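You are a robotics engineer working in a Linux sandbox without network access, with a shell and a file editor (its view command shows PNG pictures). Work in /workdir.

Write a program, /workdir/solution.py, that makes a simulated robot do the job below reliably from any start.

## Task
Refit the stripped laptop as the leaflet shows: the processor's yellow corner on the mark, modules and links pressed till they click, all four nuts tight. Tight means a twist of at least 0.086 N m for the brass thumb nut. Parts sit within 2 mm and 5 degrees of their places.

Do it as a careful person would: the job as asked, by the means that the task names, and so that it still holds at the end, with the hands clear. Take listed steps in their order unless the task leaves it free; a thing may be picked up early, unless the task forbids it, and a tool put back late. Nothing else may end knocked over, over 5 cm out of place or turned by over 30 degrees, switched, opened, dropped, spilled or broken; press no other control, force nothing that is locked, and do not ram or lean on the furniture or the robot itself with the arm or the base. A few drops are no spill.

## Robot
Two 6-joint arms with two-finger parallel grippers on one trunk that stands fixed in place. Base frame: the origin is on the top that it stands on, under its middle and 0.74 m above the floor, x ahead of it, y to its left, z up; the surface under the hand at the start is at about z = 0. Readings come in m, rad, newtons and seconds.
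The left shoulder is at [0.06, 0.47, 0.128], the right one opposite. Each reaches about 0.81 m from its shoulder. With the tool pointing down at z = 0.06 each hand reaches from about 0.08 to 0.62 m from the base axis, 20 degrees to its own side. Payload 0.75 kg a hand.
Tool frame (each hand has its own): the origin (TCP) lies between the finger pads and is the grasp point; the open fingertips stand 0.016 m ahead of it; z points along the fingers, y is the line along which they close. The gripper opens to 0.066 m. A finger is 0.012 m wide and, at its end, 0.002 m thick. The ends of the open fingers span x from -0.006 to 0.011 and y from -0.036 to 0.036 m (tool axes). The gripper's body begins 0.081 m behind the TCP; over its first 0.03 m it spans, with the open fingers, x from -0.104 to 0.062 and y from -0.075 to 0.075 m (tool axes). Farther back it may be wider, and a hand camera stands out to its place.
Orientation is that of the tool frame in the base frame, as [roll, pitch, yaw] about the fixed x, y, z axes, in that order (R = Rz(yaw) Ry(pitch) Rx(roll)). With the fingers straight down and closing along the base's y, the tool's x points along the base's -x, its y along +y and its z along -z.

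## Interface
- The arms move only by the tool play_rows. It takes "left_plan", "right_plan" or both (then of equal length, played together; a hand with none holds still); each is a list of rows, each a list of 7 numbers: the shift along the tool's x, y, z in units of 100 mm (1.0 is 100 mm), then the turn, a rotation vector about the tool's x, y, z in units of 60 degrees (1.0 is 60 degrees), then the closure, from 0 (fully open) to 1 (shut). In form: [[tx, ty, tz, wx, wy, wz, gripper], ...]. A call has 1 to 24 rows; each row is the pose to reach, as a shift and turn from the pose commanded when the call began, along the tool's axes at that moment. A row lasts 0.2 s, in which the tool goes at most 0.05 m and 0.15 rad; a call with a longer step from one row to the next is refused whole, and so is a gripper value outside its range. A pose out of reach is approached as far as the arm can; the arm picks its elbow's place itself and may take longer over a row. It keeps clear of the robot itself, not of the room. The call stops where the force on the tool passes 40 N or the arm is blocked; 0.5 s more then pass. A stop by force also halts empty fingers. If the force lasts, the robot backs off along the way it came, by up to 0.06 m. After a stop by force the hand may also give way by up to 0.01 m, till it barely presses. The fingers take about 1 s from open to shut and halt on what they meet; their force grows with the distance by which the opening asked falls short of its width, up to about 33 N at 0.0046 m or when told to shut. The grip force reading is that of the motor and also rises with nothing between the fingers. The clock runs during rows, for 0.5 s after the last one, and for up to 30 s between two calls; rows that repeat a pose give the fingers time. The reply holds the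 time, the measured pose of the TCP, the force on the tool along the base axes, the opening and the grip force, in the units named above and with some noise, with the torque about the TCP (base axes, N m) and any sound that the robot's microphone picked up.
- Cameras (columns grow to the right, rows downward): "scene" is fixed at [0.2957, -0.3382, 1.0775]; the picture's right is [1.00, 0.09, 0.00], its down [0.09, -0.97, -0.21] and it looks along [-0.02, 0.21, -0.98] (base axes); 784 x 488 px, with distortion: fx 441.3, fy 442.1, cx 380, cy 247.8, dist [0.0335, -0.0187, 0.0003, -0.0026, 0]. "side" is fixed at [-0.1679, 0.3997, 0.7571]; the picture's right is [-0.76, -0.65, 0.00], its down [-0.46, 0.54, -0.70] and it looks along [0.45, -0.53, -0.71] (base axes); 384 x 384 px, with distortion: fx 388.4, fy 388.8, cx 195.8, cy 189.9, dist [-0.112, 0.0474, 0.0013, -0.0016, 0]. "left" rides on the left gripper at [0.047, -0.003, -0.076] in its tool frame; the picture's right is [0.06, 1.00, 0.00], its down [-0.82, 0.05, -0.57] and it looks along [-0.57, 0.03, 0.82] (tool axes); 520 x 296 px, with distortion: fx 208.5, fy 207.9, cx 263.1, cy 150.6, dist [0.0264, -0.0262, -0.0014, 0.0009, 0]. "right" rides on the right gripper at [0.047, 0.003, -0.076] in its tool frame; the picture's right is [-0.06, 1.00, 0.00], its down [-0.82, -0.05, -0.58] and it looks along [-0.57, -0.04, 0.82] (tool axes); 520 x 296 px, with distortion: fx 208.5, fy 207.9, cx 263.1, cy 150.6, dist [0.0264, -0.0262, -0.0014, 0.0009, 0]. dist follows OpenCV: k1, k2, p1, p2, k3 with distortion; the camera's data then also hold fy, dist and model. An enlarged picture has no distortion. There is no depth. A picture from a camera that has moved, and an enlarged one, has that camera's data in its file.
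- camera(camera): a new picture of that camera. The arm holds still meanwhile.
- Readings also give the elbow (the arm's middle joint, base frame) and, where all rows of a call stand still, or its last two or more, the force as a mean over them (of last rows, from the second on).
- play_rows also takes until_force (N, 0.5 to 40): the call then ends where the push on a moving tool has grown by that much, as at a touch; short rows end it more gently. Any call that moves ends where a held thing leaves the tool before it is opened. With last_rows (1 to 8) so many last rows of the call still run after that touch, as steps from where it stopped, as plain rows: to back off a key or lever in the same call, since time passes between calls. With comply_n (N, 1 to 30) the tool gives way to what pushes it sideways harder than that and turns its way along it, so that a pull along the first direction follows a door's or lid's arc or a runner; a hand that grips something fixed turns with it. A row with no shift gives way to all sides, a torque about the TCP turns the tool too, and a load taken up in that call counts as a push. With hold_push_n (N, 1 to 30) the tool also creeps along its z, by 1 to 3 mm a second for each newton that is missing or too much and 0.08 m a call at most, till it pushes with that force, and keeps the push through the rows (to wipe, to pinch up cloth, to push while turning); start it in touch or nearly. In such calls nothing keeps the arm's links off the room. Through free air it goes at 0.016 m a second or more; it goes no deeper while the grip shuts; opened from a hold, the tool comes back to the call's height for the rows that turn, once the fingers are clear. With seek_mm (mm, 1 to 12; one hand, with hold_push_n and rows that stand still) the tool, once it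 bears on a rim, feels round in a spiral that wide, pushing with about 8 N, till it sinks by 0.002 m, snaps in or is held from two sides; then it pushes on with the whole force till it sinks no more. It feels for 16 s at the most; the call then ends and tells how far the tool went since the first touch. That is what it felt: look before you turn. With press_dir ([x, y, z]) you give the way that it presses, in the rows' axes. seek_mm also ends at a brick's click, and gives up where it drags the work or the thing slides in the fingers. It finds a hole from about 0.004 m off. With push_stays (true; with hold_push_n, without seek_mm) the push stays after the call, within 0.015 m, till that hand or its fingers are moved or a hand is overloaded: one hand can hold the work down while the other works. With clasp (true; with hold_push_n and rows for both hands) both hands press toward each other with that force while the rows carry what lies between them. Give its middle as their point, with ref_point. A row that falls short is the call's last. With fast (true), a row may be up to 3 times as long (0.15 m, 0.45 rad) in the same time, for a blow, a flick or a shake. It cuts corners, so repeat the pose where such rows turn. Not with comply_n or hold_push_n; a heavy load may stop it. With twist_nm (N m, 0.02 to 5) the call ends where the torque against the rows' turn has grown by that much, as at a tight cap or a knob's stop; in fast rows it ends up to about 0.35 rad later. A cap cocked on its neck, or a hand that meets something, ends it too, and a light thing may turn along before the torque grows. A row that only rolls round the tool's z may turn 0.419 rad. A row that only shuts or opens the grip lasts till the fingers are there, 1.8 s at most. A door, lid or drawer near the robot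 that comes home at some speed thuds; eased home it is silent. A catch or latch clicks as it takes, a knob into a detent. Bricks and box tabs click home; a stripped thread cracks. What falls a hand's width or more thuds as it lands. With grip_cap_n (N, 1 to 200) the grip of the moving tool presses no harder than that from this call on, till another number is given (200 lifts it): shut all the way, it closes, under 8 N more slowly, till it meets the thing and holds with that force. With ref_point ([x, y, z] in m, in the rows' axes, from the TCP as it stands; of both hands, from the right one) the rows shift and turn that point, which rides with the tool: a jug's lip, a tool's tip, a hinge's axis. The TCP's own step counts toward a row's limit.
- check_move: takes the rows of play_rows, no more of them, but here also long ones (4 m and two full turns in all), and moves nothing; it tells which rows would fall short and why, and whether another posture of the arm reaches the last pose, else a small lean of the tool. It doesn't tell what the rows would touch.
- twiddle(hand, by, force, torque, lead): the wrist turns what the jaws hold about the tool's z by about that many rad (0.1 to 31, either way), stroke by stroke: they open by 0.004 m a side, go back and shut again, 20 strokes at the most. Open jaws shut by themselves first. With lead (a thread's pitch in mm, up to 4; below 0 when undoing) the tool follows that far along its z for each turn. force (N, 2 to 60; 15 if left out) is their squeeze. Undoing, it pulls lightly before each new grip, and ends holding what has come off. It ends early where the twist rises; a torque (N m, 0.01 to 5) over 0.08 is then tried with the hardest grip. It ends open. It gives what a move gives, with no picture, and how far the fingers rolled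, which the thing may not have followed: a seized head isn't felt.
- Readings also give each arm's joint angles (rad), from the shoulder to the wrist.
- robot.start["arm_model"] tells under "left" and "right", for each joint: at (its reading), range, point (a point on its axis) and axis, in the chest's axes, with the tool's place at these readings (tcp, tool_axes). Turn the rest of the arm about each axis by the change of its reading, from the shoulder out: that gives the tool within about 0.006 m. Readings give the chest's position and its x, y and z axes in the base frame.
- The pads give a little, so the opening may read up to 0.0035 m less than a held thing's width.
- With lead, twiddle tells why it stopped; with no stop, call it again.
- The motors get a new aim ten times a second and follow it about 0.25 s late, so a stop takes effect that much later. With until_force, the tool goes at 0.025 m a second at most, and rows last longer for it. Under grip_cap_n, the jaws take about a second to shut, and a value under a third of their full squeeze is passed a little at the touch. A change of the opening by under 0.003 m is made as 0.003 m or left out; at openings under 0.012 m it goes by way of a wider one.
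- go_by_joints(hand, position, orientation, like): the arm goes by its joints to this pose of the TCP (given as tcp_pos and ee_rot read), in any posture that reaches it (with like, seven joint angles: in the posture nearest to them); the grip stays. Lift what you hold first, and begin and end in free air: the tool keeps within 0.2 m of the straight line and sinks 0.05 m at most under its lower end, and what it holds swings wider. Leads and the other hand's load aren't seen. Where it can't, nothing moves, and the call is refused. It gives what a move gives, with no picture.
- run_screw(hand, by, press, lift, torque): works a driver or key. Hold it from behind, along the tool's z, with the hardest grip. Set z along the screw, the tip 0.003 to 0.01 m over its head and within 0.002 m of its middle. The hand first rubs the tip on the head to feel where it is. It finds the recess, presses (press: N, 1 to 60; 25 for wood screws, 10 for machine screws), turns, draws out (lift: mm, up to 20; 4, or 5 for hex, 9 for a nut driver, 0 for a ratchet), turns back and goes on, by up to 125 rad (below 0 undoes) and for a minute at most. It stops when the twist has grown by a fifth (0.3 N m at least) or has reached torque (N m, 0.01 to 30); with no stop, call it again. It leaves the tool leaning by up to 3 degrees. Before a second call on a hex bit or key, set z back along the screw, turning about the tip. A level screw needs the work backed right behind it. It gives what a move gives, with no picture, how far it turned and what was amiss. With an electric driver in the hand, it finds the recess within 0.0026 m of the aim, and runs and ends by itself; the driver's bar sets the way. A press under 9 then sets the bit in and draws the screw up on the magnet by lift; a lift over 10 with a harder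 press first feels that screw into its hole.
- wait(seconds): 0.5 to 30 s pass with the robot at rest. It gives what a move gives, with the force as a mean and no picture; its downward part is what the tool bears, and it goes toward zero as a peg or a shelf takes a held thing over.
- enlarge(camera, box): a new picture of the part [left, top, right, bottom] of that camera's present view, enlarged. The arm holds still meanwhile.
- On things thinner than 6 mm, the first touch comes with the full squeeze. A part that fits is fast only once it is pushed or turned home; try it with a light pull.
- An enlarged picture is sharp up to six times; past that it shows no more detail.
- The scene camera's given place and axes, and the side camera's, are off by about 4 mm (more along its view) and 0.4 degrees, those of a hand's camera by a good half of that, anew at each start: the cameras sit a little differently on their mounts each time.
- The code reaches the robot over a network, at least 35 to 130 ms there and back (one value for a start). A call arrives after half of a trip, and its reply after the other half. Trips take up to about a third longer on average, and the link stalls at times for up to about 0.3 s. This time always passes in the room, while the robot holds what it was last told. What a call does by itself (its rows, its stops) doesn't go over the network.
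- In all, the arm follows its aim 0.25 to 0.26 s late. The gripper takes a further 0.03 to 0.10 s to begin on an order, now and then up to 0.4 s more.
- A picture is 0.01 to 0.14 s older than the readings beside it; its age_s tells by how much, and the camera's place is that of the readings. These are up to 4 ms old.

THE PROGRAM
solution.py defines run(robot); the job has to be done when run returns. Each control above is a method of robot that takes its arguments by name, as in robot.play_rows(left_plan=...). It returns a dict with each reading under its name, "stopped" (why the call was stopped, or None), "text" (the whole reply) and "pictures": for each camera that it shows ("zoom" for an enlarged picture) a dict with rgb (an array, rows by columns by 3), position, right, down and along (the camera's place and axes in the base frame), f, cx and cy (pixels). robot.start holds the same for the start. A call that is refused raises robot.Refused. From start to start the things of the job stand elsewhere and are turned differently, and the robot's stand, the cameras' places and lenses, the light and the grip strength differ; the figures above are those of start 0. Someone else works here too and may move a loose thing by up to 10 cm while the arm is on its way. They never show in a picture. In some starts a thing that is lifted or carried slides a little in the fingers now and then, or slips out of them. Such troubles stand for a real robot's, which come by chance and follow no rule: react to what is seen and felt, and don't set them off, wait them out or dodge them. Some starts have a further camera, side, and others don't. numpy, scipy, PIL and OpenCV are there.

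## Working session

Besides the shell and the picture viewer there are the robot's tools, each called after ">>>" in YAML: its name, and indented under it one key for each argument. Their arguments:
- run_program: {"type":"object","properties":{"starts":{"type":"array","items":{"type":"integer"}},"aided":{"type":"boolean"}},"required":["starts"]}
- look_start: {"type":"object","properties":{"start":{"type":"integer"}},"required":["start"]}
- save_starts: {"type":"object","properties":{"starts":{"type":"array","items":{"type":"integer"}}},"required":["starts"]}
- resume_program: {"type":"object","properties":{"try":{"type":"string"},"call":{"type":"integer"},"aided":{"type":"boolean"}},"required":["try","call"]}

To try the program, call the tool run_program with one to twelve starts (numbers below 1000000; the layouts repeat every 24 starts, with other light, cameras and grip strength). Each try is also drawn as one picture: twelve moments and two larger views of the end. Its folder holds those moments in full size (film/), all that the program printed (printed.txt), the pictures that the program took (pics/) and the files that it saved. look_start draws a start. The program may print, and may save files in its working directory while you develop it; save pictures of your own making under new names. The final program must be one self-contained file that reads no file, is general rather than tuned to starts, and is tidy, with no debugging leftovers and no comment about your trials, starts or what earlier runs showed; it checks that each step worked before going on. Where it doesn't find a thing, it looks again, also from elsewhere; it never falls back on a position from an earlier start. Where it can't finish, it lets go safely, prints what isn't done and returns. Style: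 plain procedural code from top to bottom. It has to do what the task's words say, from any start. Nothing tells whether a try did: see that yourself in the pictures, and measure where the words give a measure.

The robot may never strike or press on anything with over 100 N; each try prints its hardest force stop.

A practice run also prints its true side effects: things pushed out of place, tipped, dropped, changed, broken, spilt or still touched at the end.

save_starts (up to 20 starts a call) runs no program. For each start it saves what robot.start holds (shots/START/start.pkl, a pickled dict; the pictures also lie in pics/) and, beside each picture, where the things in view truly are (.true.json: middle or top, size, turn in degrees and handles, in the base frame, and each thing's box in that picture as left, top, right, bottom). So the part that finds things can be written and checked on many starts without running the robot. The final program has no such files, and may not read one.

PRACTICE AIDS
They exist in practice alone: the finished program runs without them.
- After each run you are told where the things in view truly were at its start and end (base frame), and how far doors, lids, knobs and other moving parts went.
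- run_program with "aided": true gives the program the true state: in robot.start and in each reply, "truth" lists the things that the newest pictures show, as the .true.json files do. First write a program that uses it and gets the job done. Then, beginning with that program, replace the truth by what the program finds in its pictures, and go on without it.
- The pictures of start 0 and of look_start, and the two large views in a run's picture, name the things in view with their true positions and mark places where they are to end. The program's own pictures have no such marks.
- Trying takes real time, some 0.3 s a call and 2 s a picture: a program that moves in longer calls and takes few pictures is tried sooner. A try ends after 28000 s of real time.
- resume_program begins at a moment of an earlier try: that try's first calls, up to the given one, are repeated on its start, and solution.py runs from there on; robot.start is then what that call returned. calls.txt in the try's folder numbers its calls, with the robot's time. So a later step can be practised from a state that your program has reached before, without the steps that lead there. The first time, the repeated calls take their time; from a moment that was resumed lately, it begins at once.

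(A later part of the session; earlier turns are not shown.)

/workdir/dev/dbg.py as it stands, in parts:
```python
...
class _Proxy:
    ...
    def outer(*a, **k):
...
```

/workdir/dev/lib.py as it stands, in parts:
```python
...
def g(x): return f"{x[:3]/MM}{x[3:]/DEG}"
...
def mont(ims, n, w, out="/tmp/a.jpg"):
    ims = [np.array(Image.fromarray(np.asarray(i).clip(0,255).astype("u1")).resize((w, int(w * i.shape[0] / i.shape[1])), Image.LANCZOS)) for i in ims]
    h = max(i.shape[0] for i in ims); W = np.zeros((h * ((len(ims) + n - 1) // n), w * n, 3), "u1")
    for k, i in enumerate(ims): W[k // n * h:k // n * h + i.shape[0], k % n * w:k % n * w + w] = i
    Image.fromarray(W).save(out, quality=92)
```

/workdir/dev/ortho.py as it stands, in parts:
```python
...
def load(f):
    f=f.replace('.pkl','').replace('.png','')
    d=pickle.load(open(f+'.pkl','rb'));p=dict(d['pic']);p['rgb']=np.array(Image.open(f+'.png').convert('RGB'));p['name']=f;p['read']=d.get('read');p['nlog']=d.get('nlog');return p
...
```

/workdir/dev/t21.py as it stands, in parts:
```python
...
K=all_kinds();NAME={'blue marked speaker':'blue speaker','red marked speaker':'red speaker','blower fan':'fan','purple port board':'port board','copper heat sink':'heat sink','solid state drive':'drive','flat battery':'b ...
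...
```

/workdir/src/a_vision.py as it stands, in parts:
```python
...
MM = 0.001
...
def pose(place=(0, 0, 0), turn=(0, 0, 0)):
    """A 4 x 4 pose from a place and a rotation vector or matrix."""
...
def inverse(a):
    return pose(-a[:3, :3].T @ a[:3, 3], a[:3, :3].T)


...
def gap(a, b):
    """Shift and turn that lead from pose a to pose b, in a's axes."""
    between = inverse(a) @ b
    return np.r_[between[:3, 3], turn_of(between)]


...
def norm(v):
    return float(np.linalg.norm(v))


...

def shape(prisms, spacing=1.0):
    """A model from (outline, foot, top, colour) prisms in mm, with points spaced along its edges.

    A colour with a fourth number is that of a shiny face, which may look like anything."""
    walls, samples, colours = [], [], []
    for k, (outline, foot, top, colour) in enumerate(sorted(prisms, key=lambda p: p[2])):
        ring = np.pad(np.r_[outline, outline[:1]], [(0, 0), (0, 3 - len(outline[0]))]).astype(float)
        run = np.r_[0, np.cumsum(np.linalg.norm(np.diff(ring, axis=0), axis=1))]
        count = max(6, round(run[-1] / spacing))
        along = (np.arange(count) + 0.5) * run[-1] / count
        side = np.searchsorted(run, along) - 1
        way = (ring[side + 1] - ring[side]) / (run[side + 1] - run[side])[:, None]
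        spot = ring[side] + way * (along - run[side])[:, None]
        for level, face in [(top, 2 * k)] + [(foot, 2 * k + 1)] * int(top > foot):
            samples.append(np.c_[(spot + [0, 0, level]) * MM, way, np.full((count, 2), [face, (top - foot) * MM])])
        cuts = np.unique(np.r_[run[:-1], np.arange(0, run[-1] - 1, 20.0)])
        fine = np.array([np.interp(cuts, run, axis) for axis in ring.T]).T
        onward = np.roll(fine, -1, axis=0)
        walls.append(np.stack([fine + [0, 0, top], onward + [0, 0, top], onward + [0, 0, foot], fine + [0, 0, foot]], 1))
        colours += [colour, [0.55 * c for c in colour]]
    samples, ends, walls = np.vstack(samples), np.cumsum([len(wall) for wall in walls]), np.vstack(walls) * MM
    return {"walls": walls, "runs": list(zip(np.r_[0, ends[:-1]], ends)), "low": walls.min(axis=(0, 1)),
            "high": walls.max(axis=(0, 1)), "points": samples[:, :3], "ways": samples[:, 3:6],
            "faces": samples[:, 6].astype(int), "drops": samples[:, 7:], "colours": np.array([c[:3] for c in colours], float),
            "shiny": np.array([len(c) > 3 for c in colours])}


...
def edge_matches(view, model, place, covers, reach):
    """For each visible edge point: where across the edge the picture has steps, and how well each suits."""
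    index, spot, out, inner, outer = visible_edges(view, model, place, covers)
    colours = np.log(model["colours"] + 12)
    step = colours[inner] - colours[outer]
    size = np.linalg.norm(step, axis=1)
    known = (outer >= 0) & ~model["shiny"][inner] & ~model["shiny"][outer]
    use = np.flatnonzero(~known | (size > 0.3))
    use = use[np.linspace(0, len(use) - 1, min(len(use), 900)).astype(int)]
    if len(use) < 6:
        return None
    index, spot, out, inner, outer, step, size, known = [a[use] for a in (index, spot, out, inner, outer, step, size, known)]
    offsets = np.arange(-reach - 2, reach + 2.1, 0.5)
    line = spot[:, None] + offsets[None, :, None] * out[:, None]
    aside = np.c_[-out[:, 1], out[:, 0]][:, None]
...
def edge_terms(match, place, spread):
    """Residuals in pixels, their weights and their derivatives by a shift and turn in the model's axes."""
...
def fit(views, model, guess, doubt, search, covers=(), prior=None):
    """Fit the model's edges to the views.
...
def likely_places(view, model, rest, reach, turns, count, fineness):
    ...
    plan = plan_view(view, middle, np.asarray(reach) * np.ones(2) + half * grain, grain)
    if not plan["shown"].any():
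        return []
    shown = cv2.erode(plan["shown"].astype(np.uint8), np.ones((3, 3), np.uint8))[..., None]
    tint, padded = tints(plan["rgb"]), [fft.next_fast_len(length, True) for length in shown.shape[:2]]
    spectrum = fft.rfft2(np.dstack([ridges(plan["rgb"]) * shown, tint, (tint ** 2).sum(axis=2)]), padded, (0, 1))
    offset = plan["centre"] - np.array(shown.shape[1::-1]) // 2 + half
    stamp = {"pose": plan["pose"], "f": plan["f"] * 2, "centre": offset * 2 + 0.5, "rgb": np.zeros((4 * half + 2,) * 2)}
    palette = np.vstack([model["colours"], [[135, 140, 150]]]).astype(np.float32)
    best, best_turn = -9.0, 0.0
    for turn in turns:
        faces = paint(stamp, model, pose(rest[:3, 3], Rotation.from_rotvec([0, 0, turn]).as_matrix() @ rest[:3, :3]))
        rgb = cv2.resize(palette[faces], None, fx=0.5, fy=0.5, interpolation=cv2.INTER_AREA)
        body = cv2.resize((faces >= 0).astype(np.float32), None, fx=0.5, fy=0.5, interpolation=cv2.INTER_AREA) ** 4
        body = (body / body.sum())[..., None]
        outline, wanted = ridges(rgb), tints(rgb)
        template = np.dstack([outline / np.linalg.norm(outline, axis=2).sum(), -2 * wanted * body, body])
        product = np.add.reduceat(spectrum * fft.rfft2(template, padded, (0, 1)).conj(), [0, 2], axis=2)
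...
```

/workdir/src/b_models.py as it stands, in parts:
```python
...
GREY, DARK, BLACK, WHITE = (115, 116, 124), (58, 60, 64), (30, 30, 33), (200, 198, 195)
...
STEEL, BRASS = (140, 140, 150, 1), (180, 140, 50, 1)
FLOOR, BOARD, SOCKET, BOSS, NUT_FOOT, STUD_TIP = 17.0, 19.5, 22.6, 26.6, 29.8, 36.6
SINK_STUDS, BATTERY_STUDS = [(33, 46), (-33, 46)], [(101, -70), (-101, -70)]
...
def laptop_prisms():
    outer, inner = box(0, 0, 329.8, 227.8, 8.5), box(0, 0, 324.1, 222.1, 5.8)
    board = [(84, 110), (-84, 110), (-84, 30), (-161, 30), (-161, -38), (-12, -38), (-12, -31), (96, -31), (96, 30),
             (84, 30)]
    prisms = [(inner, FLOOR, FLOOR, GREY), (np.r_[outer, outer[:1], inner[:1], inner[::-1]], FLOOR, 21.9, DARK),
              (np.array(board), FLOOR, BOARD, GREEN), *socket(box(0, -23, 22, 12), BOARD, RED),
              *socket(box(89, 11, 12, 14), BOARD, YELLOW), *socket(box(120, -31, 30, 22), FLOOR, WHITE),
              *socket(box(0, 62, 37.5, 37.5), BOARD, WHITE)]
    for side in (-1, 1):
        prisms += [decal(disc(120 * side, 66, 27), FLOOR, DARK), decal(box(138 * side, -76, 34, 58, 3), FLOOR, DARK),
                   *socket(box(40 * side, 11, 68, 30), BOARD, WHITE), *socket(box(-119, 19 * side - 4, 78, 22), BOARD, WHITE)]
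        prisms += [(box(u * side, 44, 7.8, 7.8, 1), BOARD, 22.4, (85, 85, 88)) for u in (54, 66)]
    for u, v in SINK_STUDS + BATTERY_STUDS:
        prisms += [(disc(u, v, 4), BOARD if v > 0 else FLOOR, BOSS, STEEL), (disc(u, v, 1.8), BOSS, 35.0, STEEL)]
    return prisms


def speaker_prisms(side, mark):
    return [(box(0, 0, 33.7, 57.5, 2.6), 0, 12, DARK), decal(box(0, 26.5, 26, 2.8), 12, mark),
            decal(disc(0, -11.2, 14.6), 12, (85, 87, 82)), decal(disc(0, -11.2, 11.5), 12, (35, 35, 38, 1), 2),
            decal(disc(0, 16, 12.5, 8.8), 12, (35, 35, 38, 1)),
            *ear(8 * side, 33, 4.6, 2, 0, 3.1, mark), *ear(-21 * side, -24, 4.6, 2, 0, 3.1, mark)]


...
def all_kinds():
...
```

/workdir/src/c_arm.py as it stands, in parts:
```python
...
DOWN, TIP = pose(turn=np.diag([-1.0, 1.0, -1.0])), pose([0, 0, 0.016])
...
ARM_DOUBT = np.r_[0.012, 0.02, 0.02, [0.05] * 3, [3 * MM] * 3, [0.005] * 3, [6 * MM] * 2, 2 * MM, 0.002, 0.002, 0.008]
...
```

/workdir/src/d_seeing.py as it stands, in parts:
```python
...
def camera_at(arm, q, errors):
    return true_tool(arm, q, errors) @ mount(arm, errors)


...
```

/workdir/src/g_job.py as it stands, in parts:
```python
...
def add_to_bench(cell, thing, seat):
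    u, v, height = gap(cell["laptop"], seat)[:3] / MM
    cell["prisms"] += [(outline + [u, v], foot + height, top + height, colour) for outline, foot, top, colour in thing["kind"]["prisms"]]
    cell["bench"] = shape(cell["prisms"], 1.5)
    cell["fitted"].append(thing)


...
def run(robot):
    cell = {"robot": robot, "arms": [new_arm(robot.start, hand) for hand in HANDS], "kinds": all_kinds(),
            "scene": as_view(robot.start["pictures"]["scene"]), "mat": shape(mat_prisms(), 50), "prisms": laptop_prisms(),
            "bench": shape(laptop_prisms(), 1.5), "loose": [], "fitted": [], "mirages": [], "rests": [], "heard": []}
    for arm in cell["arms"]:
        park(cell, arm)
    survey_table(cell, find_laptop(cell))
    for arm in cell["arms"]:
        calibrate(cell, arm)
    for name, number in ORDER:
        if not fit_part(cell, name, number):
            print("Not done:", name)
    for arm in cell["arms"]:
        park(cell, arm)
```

```bash
cd /workdir; python - <<'E'
import re
p="src/a_vision.py"; s=open(p).read()
s=s.replace('''def shape(prisms, spacing=1.0):
    """A model from (outline, foot, top, colour) prisms in mm, with points spaced along its edges.

    A colour with a fourth number is that of a shiny face, which may look like anything."""''','''def shape(prisms, spacing=1.0, ground=(135, 140, 150, 1)):
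    """A model from (outline, foot, top, colour) prisms in mm, with points spaced along its edges.

    A colour with a fourth number is that of a shiny face or an unknown ground, which may look like anything."""''')
s=s.replace('''    samples, ends, walls = np.vstack(samples)''','''    colours.append(ground)
    samples, ends, walls = np.vstack(samples)''')
s=s.replace('''known = (outer >= 0) & ~model["shiny"][inner] & ~model["shiny"][outer]''','''known = ~model["shiny"][inner] & ~model["shiny"][outer]''')
s=s.replace('''    palette = np.vstack([model["colours"], [[135, 140, 150]]]).astype(np.float32)
''','''    palette = model["colours"].astype(np.float32)
''')
open(p,"w").write(s)
E
cat > dev/t34.py <<'E'
exec(open("/workdir/dev/lib.py").read())
from scipy.optimize import least_squares
V=pickle.load(open("/tmp/views.pkl","rb")); K=all_kinds(); G=eval(sys.argv[1]); benches={}
res=[]
for x in V:
    if x["tips"]: continue
    v=dict(x["view"],rgb=x["view"]["rgb"].astype(np.float32)); key=len(x["added"])
    if key not in benches: benches[key]=shape(laptop_prisms()+x["added"],1.5,G)
    cov=[(K[n]["model"],T) for n,T in x["covers"]]; L=x["L"]
    tip=inverse(L)@v["pose"]@inverse(x["arm"]["eye"])@TIP; at=pose([*tip[:2,3],0.02]); P=L@at
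    A=np.eye(6); A[:3,3:]=np.cross(np.eye(3),at[:3,3]).T*1.0
    found=[]
    for du,dv in [(0,0),(3,0),(-3,0),(0,3),(0,-3)]:
        T,s,_=fit([v],benches[key],L@pose([du*MM,dv*MM,0]),A@np.diag(np.square([0.003]*3+[0.006]*3))@A.T,0.003,cov,L)
        found.append((s,gap(P,T@at),T))
    first=found[0]; found.sort(key=lambda r:-r[0]); b=found[0]
    rival=[f for f in found if norm((f[1]-b[1])[:3])>1.0*MM]
    print(x["run"],x["pic"],x["hand"][0],f"{b[0]:.2f}",g(b[1]),"rival",f"{rival[0][0]:.2f} {(rival[0][1]-b[1])[:3]/MM}" if rival else "", "FIRST WRONG" if norm((first[1]-b[1])[:3])>1*MM else "")
    res.append(dict(x,view=None,q=v["q"],seen=inverse(b[2])@v["pose"],at=at,s=b[0]))
pickle.dump(res,open("/tmp/fits.pkl","wb"))
E
time python dev/t34.py "(150,155,160)"
```

```text
22:3 2 l 0.83 [0.3 0.1 0.2][-0. -0.  0.] rival  
22:3 3 l 0.77 [-0.  0.  0.][ 0.  0. -0.] rival  
22:3 5 l 0.83 [ 0.  0. -0.][-0. -0.  0.] rival  
22:3 6 l 0.77 [ 0.  -0.3 -0.1][ 0.2 -0.   0. ] rival  
22:3 7 r 0.80 [-0.1 -0.1  0.1][0. 0. 0.] rival  
22:3 8 r 0.91 [-0.   0.   0.1][-0.  0. -0.] rival  
22:3 10 r 0.80 [-0. -0. -0.][ 0.  0. -0.] rival  
22:3 11 r 0.90 [-0.   0.2  0. ][-0.2  0.1 -0.1] rival  
22:3 16 l 0.71 [-0.7  3.  -2.8][ 0.3 -0.1 -0.1] rival 0.67 [ 0.8 -3.   3.2] FIRST WRONG
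22:3 18 l 0.69 [-0.6  3.  -3.1][ 0.4 -0.2 -0.2] rival 0.69 [ 0.6 -3.   3.2] FIRST WRONG
22:3 23 r 0.86 [ 0.4  1.6 -2. ][ 0.3 -0.3  0.1] rival 0.70 [-0.4 -2.6  1.8] 
22:3 25 r 0.85 [ 0.2  0.3 -1.3][ 0.4 -0.3  0.1] rival 0.71 [-0.3 -2.6  1.8] 
22:3 27 r 0.85 [ 0.1  0.1 -1.2][ 0.3 -0.3  0. ] rival 0.71 [-0.3 -2.6  1.9] 
22:3 29 r 0.86 [-0.   0.  -0.5][ 0.1 -0.1  0. ] rival 0.71 [-0.3 -2.5  1.4] 
22:3 31 r 0.86 [ 0.1 -0.1 -0.4][ 0.2 -0.2  0. ] rival 0.71 [-0.3 -2.5  1.7] 
22:3 33 r 0.80 [-0.1  0.2  0.4][-0.2 -0.1  0. ] rival 0.73 [-0.  -2.6  0.3] 
22:3 38 r 0.86 [ 0.   0.  -0.5][ 0.1 -0.1  0. ] rival 0.70 [-0.3 -2.5  1.5] 
22:3 40 r 0.87 [ 0.  -0.  -0.2][ 0.1 -0.1  0. ] rival 0.78 [-0.3 -2.5  1.5] 
22:3 42 r 0.87 [ 0.  -0.  -0.3][ 0.1 -0.1  0. ] rival 0.74 [-0.4 -2.5  1.8] 
22:3 44 r 0.87 [-0.  -0.  -0.5][ 0.2 -0.  -0. ] rival 0.79 [-0.4 -2.5  1.9] 
22:3 46 r 0.86 [-0.  -0.  -0.4][ 0.1 -0.  -0. ] rival 0.72 [-0.4 -2.5  1.8] 
22:3 48 r 0.80 [-0.1  0.1  0.9][-0.3 -0.  -0. ] rival 0.73 [-0.1 -2.6  0.6] 
22:3 53 r 0.85 [ 0.  -0.  -0.6][ 0.2  0.  -0. ] rival 0.70 [-0.4 -2.6  2.3] 
22:3 55 r 0.86 [-0.  -0.  -0.5][ 0.1  0.  -0. ] rival 0.71 [-0.4 -2.5  2.1] 
22:3 57 r 0.86 [-0.   0.  -0.2][0.1 0.1 0. ] rival 0.70 [-0.5 -2.5  2.3] 
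22:3 59 r 0.86 [ 0.1 -0.  -0.7][ 0.2  0.  -0. ] rival 0.71 [-0.4 -2.6  2.5] 
22:2 2 l 0.90 [ 0.1 -0.1  0.1][-0.  0. -0.] rival  
22:2 3 l 0.81 [-0.  0.  0.][ 0.  0. -0.] rival  
22:2 5 l 0.90 [0. 0. 0.][-0.  0. -0.] rival  
22:2 6 l 0.81 [ 0.2 -1.5 -0.6][ 0.4 -0.  -0. ] rival  
22:2 7 r 0.85 [-0.2 -0.5 -0.1][-0.  -0.  -0.1] rival  
22:2 8 r 0.89 [-0.  0. -0.][-0.  0. -0.] rival  
22:2 10 r 0.85 [-0. -0.  0.][ 0. -0. -0.] rival  
22:2 11 r 0.90 [ 0.   0.3 -0. ][-0.3  0.2 -0.1] rival  
22:2 14 l 0.58 [ 2.1 -0.2 -3.7][ 0.4  0.2 -0.1] rival 0.57 [-2.1  0.   3.7] FIRST WRONG
22:2 16 l 0.71 [ 0. -0. -0.][ 0.2 -0.1  0. ] rival 0.66 [ 2.6 -0.  -0.2] 
22:2 21 r 0.70 [-0.  -0.2 -0.2][ 0.4 -0.1 -0.1] rival  
22:2 23 r 0.74 [-0.  -0.  -0.2][ 0.2  0.1 -0. ] rival 0.55 [-2.6 -0.  -0.1] 
22:2 28 l 0.77 [0.2 0.2 0.1][-0.3  0.1 -0. ] rival 0.65 [ 1.3 -0.  -2.7] 
22:2 30 l 0.83 [0. 0. 0.][-0.2  0.1 -0. ] rival 0.58 [ 2.4  0.  -0.5] 
22:2 35 r 0.82 [-0.3  0.2  0.2][-0.4 -0.2  0.1] rival 0.63 [-1.5  0.4 -2.8] 
22:2 37 r 0.90 [-0.1  0.1  0. ][-0.3 -0.1  0. ] rival 0.63 [ 0.3 -2.7 -0.1] 
22:5 2 l 0.86 [ 0.2 -0.  -0.1][-0. -0. -0.] rival  
22:5 3 l 0.75 [ 0.  0. -0.][-0. -0. -0.] rival  
22:5 5 l 0.87 [0. 0. 0.][-0.  0.  0.] rival  
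22:5 6 l 0.75 [-0.  -1.6 -0.5][ 0.6 -0.   0.1] rival  
22:5 7 r 0.81 [-0.5 -0.6  0.2][-0.1 -0.1 -0. ] rival  
22:5 8 r 0.91 [-0.  0. -0.][ 0. -0. -0.] rival  
22:5 10 r 0.80 [ 0. -0. -0.][ 0.  0. -0.] rival  
22:5 11 r 0.91 [ 0.2  0.2 -0.1][-0.4  0.4 -0.1] rival  
22:5 14 l 0.79 [-0.6  2.4 -3.5][ 0.7  0.1 -0.1] rival 0.71 [ 0.6 -2.3  3.1] FIRST WRONG
22:5 16 l 0.77 [ 0.   0.1 -0.2][ 0.1  0.2 -0. ] rival 0.75 [-0.5  2.2 -2.9] 
22:5 21 r 0.79 [ 0.5  2.8 -2. ][0.1 0.1 0.1] rival 0.72 [-0.6 -2.8  2.3] FIRST WRONG
22:5 23 r 0.78 [ 0.  -0.   0.1][-0.  0. -0.] rival 0.78 [ 0.2  2.7 -0.8] 
22:5 28 l 0.73 [0.1 0.  0.1][ 0.1  0.1 -0. ] rival 0.60 [ 0.4  1.3 -0. ] 
22:5 30 l 0.82 [ 0.1  0.  -0. ][ 0.  0. -0.] rival 0.54 [-0.1 -2.8 -0.2] 
22:14 2 l 0.86 [ 0.1 -0.2 -0.1][-0.  0.  0.] rival  
22:14 3 l 0.79 [ 0.  0. -0.][-0. -0. -0.] rival  
22:14 5 l 0.86 [0. 0. 0.][-0.  0.  0.] rival  
22:14 6 l 0.80 [ 0. -0.  0.][ 0.  0. -0.] rival  
22:14 7 r 0.80 [-0.7  1.2  0.3][-0. -0.  0.] rival  
22:14 8 r 0.92 [-0. -0.  0.][-0.1  0.1 -0. ] rival  
22:14 10 r 0.80 [ 0. -0. -0.][ 0. -0. -0.] rival  
22:14 11 r 0.91 [ 0.1  0.  -0. ][-0.2  0.2 -0. ] rival  
22:14 14 l 0.86 [0.1 0.  0. ][-0.  0.  0.] rival 0.77 [ 0.5  1.5 -2.6] 
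22:14 16 l 0.81 [-0. -0. -0.][0. 0. 0.] rival 0.68 [ 0.8  1.6 -2.1] 
22:14 18 l 0.89 [-0. -0. -0.][ 0.  0. -0.] rival  
22:14 24 l 0.85 [-0.2 -0.1 -0.1][ 0.1 -0.2 -0.1] rival 0.75 [-0.3  1.4 -3.1] 
real	0m50.349s
user	0m48.098s
sys	0m0.276s
```

```bash
cd /workdir; cat > dev/t35.py <<'E'
exec(open("/workdir/dev/lib.py").read())
V=pickle.load(open("/tmp/views.pkl","rb")); K=all_kinds(); ims=[]
for R,pic,shifts in [("22:3",25,(0,-3)),("22:3",18,(0,3))]:
  x=[x for x in V if x["run"]==R and x["pic"]==pic][0]
  v=dict(x["view"],rgb=x["view"]["rgb"].astype(np.float32)); B=shape(laptop_prisms()+x["added"],1.5,(150,155,160))
  cov=[(K[n]["model"],T) for n,T in x["covers"]]; L=x["L"]
  for dv in shifts:
    T,s,_=fit([v],B,L@pose([0,dv*MM,0]),[0.003]*3+[0.006]*3,0.002,cov,L)
    m=edge_matches(v,B,T,cov,3); off,w,_=edge_terms(m,T,0.8); f=B["faces"][m["index"]]; p=m["points"]/MM
    side=np.where(abs(p[:,1])>110,np.sign(p[:,1])*np.round(abs(p[:,1])),np.where(abs(p[:,0])>161.5,np.round(p[:,0]),0))
    print(R,pic,dv,f"{s:.2f}",gap(L,T)[:3]/MM)
    print("   "," ".join(f"{a}/{int(b)}:{np.minimum(2*w,m['weight'])[(f==a)&(side==b)].sum():.0f}of{m['weight'][(f==a)&(side==b)].sum():.0f}" for a,b in sorted(set(zip(f,side))) if m['weight'][(f==a)&(side==b)].sum()>4))
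    k=3; big=dict(v,rgb=cv2.resize(v["rgb"],None,fx=k,fy=k,interpolation=cv2.INTER_CUBIC)); im=big["rgb"].clip(0,255).astype("u1")
    for q,ww,w0 in zip(m["spot"],w,m["weight"]): cv2.circle(im,tuple(int(((a+.5)*k-.5)*16) for a in q),14,(0,255,0) if ww>0.4*w0 else (255,0,255),-1,cv2.LINE_AA,4)
    ims.append(im[100:800,400:1400] if pic==25 else im[0:700,200:1200])
mont(ims,2,850)
E
python dev/t35.py
```

```text
22:3 25 0 0.85 [ 0.2  0.2 -1.6]
    0/-111:111of114 0/111:42of42 0/162:89of89 6/0:82of83 11/0:15of19 20/-114:36of109 20/-111:94of98 20/111:3of18 20/114:39of39 20/165:88of91 21/111:13of13 21/162:89of89 50/0:14of22
22:3 25 -3 0.70 [-0.1 -2.4 -0.1]
    0/-111:0of111 0/0:3of5 0/111:42of42 0/162:89of89 6/0:82of82 11/0:17of17 20/-114:107of107 20/-111:1of107 20/111:3of18 20/114:34of34 20/164:5of5 20/165:89of91 21/111:13of13 21/162:88of88 50/0:20of20
22:3 18 0 0.67 [ 0.   0.  -0.1]
    0/-162:42of56 0/-111:0of61 0/111:30of30 2/0:66of68 10/0:2of35 11/0:36of44 12/-165:86of86 12/-111:2of65 12/111:8of8 12/114:23of32 13/-162:37of74 13/-114:64of64 13/111:11of15 16/0:5of6 46/0:9of12 48/0:61of63 52/0:77of79
22:3 18 3 0.68 [-0.3  2.7 -2.2]
    0/-162:45of55 0/-111:42of63 0/111:30of30 2/0:66of66 10/0:1of29 11/0:30of43 12/-165:83of84 12/-111:54of62 12/111:7of8 12/114:23of31 13/-162:39of72 13/-114:7of64 13/111:11of15 16/0:3of6 33/0:0of4 37/0:0of8 46/0:10of15 48/0:44of64 52/0:66of78
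```

View /tmp/a.jpg

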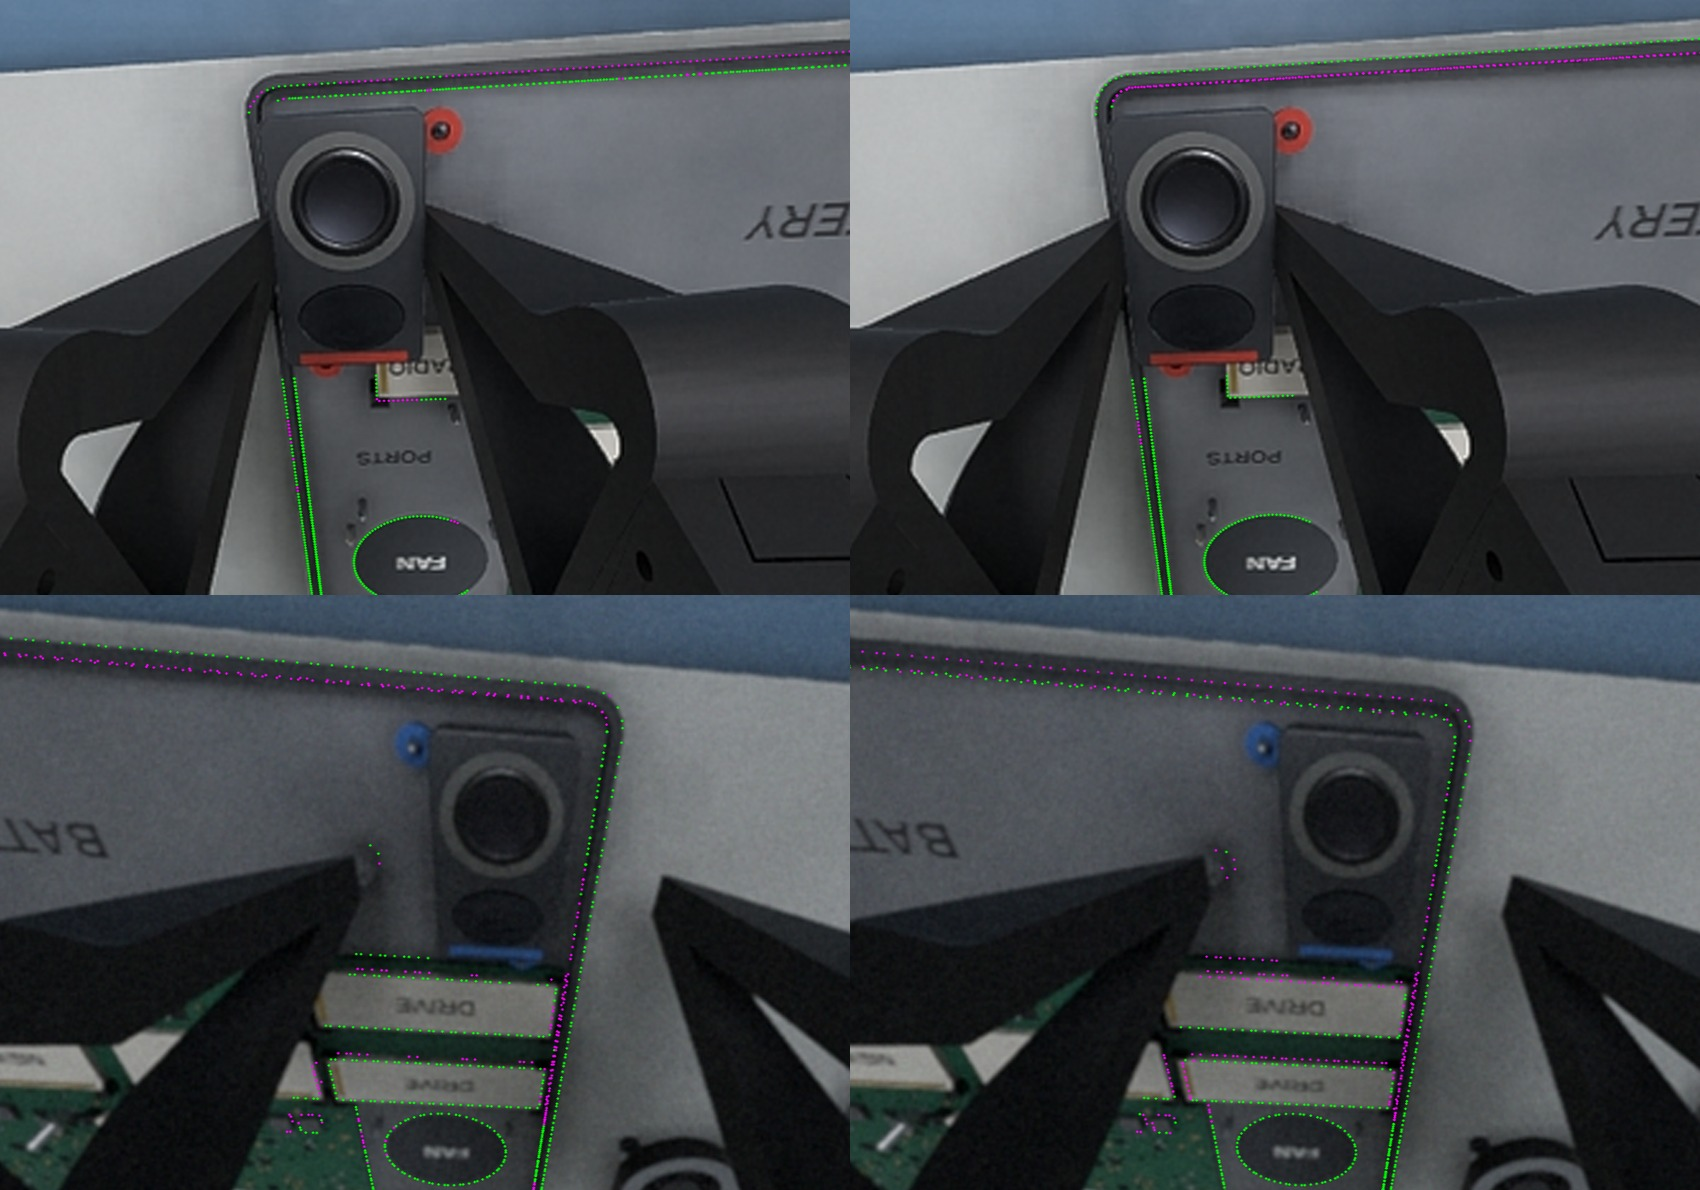

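```bash
cd /workdir; python - <<'E'
p="src/b_models.py"; s=open(p).read()
s=s.replace('''FLOOR, BOARD, SOCKET, BOSS, NUT_FOOT, STUD_TIP = 17.0, 19.5, 22.6, 26.6, 29.8, 36.6''','''FLOOR, BOARD, RIM, SOCKET, BOSS, NUT_FOOT, STUD_TIP = 17.0, 19.5, 21.9, 22.6, 26.6, 29.8, 36.6''')
s=s.replace('''prisms = [(inner, FLOOR, FLOOR, GREY), (np.r_[outer, outer[:1], inner[:1], inner[::-1]], FLOOR, 21.9, DARK),''','''prisms = [(outer, FLOOR, FLOOR, GREY), (np.r_[outer, outer[:1], inner[:1], inner[::-1]], FLOOR, RIM, DARK),''')
s=s.replace('''def speaker_prisms(side, mark):''','''def laptop_shape(prisms):
    """The laptop's model, without the inner edge of its rim: that is lost in a shadow whose border looks like it."""
    model = shape(prisms, 1.5, (150, 155, 160))
    u, v, height = np.abs(model["points"].T) / MM
    keep = ~np.isclose(height, RIM) | (u > 162.5) | (v > 111.5)
    return dict(model, **{key: model[key][keep] for key in ("points", "ways", "faces", "drops")})


def speaker_prisms(side, mark):''')
open(p,"w").write(s)
p="src/g_job.py"; s=open(p).read()
s=s.replace('shape(cell["prisms"], 1.5)','laptop_shape(cell["prisms"])').replace('shape(laptop_prisms(), 1.5)','laptop_shape(laptop_prisms())')
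open(p,"w").write(s)
E
sed -i 's/shape(laptop_prisms()+x\["added"\],1.5,G)/laptop_shape(laptop_prisms()+x["added"])/' dev/t34.py
python dev/t34.py 0 | awk '$2>12' | cut -c1-120
cat > dev/t36.py <<'E'
exec(open("/workdir/dev/lib.py").read())
from scipy.optimize import least_squares
F=pickle.load(open("/tmp/fits.pkl","rb"))
for key in sorted({(x["run"],x["hand"]) for x in F}):
    X=[x for x in F if (x["run"],x["hand"])==key and x["pic"] not in (2,3,7,8)]; arm=X[0]["arm"]
    def res(e,show=False):
        out=[]
        for x in X:
            cam=inverse(x["L"])@camera_at(arm,x["q"],e); d=gap(x["at"],cam@inverse(x["seen"])@x["at"])
            out.append(d/np.array([.2*MM,.2*MM,.6*MM,.003,.003,.001]))
            if show: print("   ",x["pic"],g(d))
        return np.r_[np.ravel(out),e/ARM_DOUBT]
    r=least_squares(res,arm["errors"],loss="soft_l1"); print(key,r.x*1000); 
    if key in (("22:3","right"),("22:5","left"),("22:2","right")): res(r.x,True)
E
python dev/t36.py
```

```text
22:3 16 l 0.79 [ 0.1 -0.   0.7][-0.4  0.1  0. ] rival  
22:3 18 l 0.83 [ 0.1 -0.   0.4][-0.3  0.1  0.1] rival  
22:3 23 r 0.93 [ 0.  -0.9 -0.1][ 0.2 -0.5  0.1] rival 0.77 [ 0.6  2.5 -2. ] 
22:3 25 r 0.96 [-0.1 -2.3  0.6][ 0.2 -0.5  0.1] rival 0.78 [ 0.5  2.5 -2. ] FIRST WRONG
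22:3 27 r 0.96 [-0.2 -2.5  0.8][ 0.2 -0.4  0. ] rival 0.80 [ 0.5  2.5 -2.2] 
22:3 29 r 0.97 [-0.3 -2.5  0.9][ 0.1 -0.3  0. ] rival 0.81 [ 0.9  2.5 -3. ] FIRST WRONG
22:3 31 r 0.96 [-0.2 -2.6  1.4][ 0.1 -0.3 -0. ] rival 0.81 [ 0.9  2.4 -3.1] FIRST WRONG
22:3 33 r 0.92 [-0.1 -2.4  0.8][ 0.1 -0.2 -0. ] rival 0.85 [ 0.1  1.2 -0.9] FIRST WRONG
22:3 38 r 0.81 [ 0.1 -0.1 -0.9][ 0.3 -0.1  0.1] rival 0.81 [ 0.5 -0.1 -1. ] FIRST WRONG
22:3 40 r 0.97 [-0.3 -2.6  1.3][ 0.1 -0.2 -0. ] rival 0.83 [ 0.8  2.4 -3.2] FIRST WRONG
22:3 42 r 0.95 [-0.3 -2.6  1.5][ 0.  -0.2 -0. ] rival 0.81 [ 0.8  2.5 -3.1] FIRST WRONG
22:3 44 r 0.95 [-0.4 -2.6  1.5][-0.  -0.1 -0. ] rival 0.83 [ 0.8  2.5 -3.1] FIRST WRONG
22:3 46 r 0.88 [-0.3 -2.5  1.5][-0.  -0.1 -0. ] rival 0.81 [ 0.7  2.5 -3. ] FIRST WRONG
22:3 48 r 0.91 [-0.1 -2.5  1.6][-0.  -0.1 -0. ] rival  
22:3 53 r 0.96 [-0.4 -2.6  1.8][-0.1 -0.1 -0. ] rival 0.78 [ 0.5  2.5 -2.5] FIRST WRONG
22:3 55 r 0.96 [-0.3 -2.6  1.7][-0.1 -0.  -0. ] rival 0.81 [ 0.8  2.5 -3.1] FIRST WRONG
22:3 57 r 0.94 [-0.5 -2.6  2.2][-0.2 -0.1 -0. ] rival 0.79 [ 0.9  2.5 -3.2] FIRST WRONG
22:3 59 r 0.95 [-0.3 -2.6  1.8][-0.1 -0.1 -0. ] rival 0.80 [ 0.9  2.5 -3.2] FIRST WRONG
22:2 14 l 0.65 [-0.  -0.2  0. ][ 0.1  0.  -0. ] rival 0.62 [ 2.3 -0.  -2.2] 
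22:2 16 l 0.73 [ 0. -0.  0.][ 0.1 -0.   0. ] rival 0.65 [ 2.6 -0.  -0.3] 
22:2 21 r 0.79 [ 0.  -0.2 -0.1][ 0.2  0.2 -0. ] rival  
22:2 23 r 0.80 [ 0.  -0.1 -0.2][ 0.3  0.1 -0. ] rival 0.57 [-2.7 -0.  -0.1] 
22:2 28 l 0.76 [0.2 0.2 0.1][-0.3  0.1 -0. ] rival 0.68 [ 1.3 -0.  -2.7] 
22:2 30 l 0.79 [0.1 0.  0.1][-0.2  0.1 -0. ] rival 0.59 [ 2.3  0.  -0.7] 
22:2 35 r 0.78 [-0.2  0.2  0.2][-0.3 -0.2  0. ] rival 0.70 [-1.5  0.4 -2.8] 
22:2 37 r 0.85 [-0.2  0.1  0. ][-0.4 -0.1  0. ] rival 0.64 [-1.8  0.9 -2.1] 
22:5 14 l 0.75 [-0.   0.1 -0.2][-0.   0.2 -0. ] rival 0.75 [-0.7  2.3 -3.2] 
22:5 16 l 0.79 [ 0.   0.  -0.1][-0.   0.2 -0. ] rival 0.72 [-0.6  2.3 -3.1] 
22:5 21 r 0.91 [-0.   0.   0.5][-0.2 -0.  -0. ] rival 0.71 [ 0.9  3.  -2.6] 
22:5 23 r 0.92 [-0.  -0.1  0.3][-0.2 -0.1 -0. ] rival  
22:5 28 l 0.73 [0.1 0.  0.1][ 0.1  0.1 -0. ] rival 0.59 [ 0.4  1.3 -0. ] 
22:5 30 l 0.77 [ 0.1  0.  -0.1][ 0.  0. -0.] rival 0.55 [-0.1 -2.8 -0.3] 
22:14 14 l 0.85 [ 0.1 -0.  -0.1][0.  0.2 0.1] rival 0.77 [ 0.7  1.5 -2.8] 
22:14 16 l 0.80 [-0.1 -0.1 -0.1][ 0.1  0.2 -0. ] rival 0.71 [ 0.9  1.6 -2.4] 
22:14 18 l 0.87 [-0.1 -0.1 -0.1][ 0.   0.2 -0. ] rival  
22:14 24 l 0.83 [-0.2 -0.1 -0. ][ 0.  -0.2 -0.1] rival 0.77 [-0.3  1.5 -3.1] 
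('22:14', 'left') [-8.3 -1.3 11.9 34.5 -0.6 -9.1  0.7  0.1 -3.   2.6  4.4 -0.1 -1.1  8.5 -1.1 -0.  -1.  -1.6]
('22:14', 'right') [ 18.2   6.   -2.8 -31.8  -6.1 -73.4  -0.6  -3.    0.2   4.7  -2.6  -0.4  -2.3   8.6  -0.1  -0.1  -0.    3.5]
('22:2', 'left') [ -0.3  -1.3  10.6  21.1 -15.7  44.5  -1.9   0.3   1.5  -2.4   1.3   0.3  -2.   -4.   -1.    0.2  -1.1   1.1]
('22:2', 'right') [ -5.8  -1.9   2.1  52.3 -40.4  40.9  -0.4   1.5   0.7  -4.6   0.4   0.3  -2.1  -2.8  -0.4   0.5  -0.5  -5. ]
    10 [ 0.   0.  -0.2][ 0.2 -0.2 -0. ]
    11 [ 0.  -0.  -0.2][-0. -0. -0.]
    21 [ 0.  -0.1  0.5][-0.3  0.1 -0. ]
    23 [-0.   0.1 -0.1][-0.   0.1 -0. ]
    35 [ 0.  -0.1  0.2][ 0.2 -0.1  0.1]
    37 [-0.   0.1 -0.1][-0.1  0.1  0.1]
('22:3', 'left') [-12.9 -11.9  11.9  36.4  14.7  18.4  -1.4   2.6   0.7  -0.6  -3.4   0.2  -1.7 -10.1  -0.7  -0.1  -0.8  -3.4]
('22:3', 'right') [-3.6 -8.8 12.5 26.9 -0.7 -8.8  4.7  0.6 -3.1  0.9 -4.4 -0.1 -1.8 -5.4  0.2 -0.8 -1.7 -3.7]
    10 [-0.  -0.  -0.6][0. 0. 0.]
    11 [ 0.   0.  -0.3][ 0.1 -0.  -0. ]
    23 [ 0.1 -0.  -0.3][-0.   0.1  0. ]
    25 [ 0.1 -0.1  0.1][-0.   0.1  0. ]
    27 [0.1 0.  0.1][-0.   0.1 -0. ]
    29 [-0.1 -0.1 -0.1][-0.  0. -0.]
    31 [ 0.2 -0.3  0.6][-0. -0.  0.]
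    33 [ 0.1  0.1 -0.3][-0.   0.1 -0. ]
    38 [ 0.3  2.4 -2.1][0.1 0.1 0.1]
    40 [-0. -0.  0.][-0.  0.  0.]
    42 [-0.  -0.   0.2][ 0. -0.  0.]
    44 [-0.1 -0.2  0.1][-0. -0. -0.]
    46 [-0.1 -0.1  0. ][-0. -0. -0.]
    48 [0.3 0.2 0.2][ 0.  -0.1 -0. ]
    53 [0.  0.  0.1][-0.  -0.2 -0.1]
    55 [-0.1 -0.1  0. ][-0. -0. -0.]
    57 [-0.6  0.2  0.7][-0. -0.  0.]
    59 [-0.2  0.   0.1][-0. -0. -0.]
('22:5', 'left') [ -6.    6.5 -12.2  27.8 -38.9 -13.6  -3.6   1.2   0.8  -6.    2.1  -0.1  -8.5  -0.5   0.2  -0.4   0.3   1.7]
    5 [-0.  -0.1  0.1][-0.2  0.   0.1]
    6 [-0.   0.   0.1][-0.   0.1  0. ]
    14 [-0.1 -0.   0. ][-0.  -0.1  0. ]
    16 [ 0.1  0.  -0.3][0. 0. 0.]
    28 [-0.1  0.   0.1][ 0.1  0.  -0. ]
    30 [ 0.1  0.1 -0.1][ 0.1 -0.  -0.1]
('22:5', 'right') [  9.9  -2.    9.5 -57.8  12.4 -77.9  -1.    1.    1.5  -0.8   5.2  -0.4   4.5   5.3  -0.5   0.2  -0.4  13.2]
```

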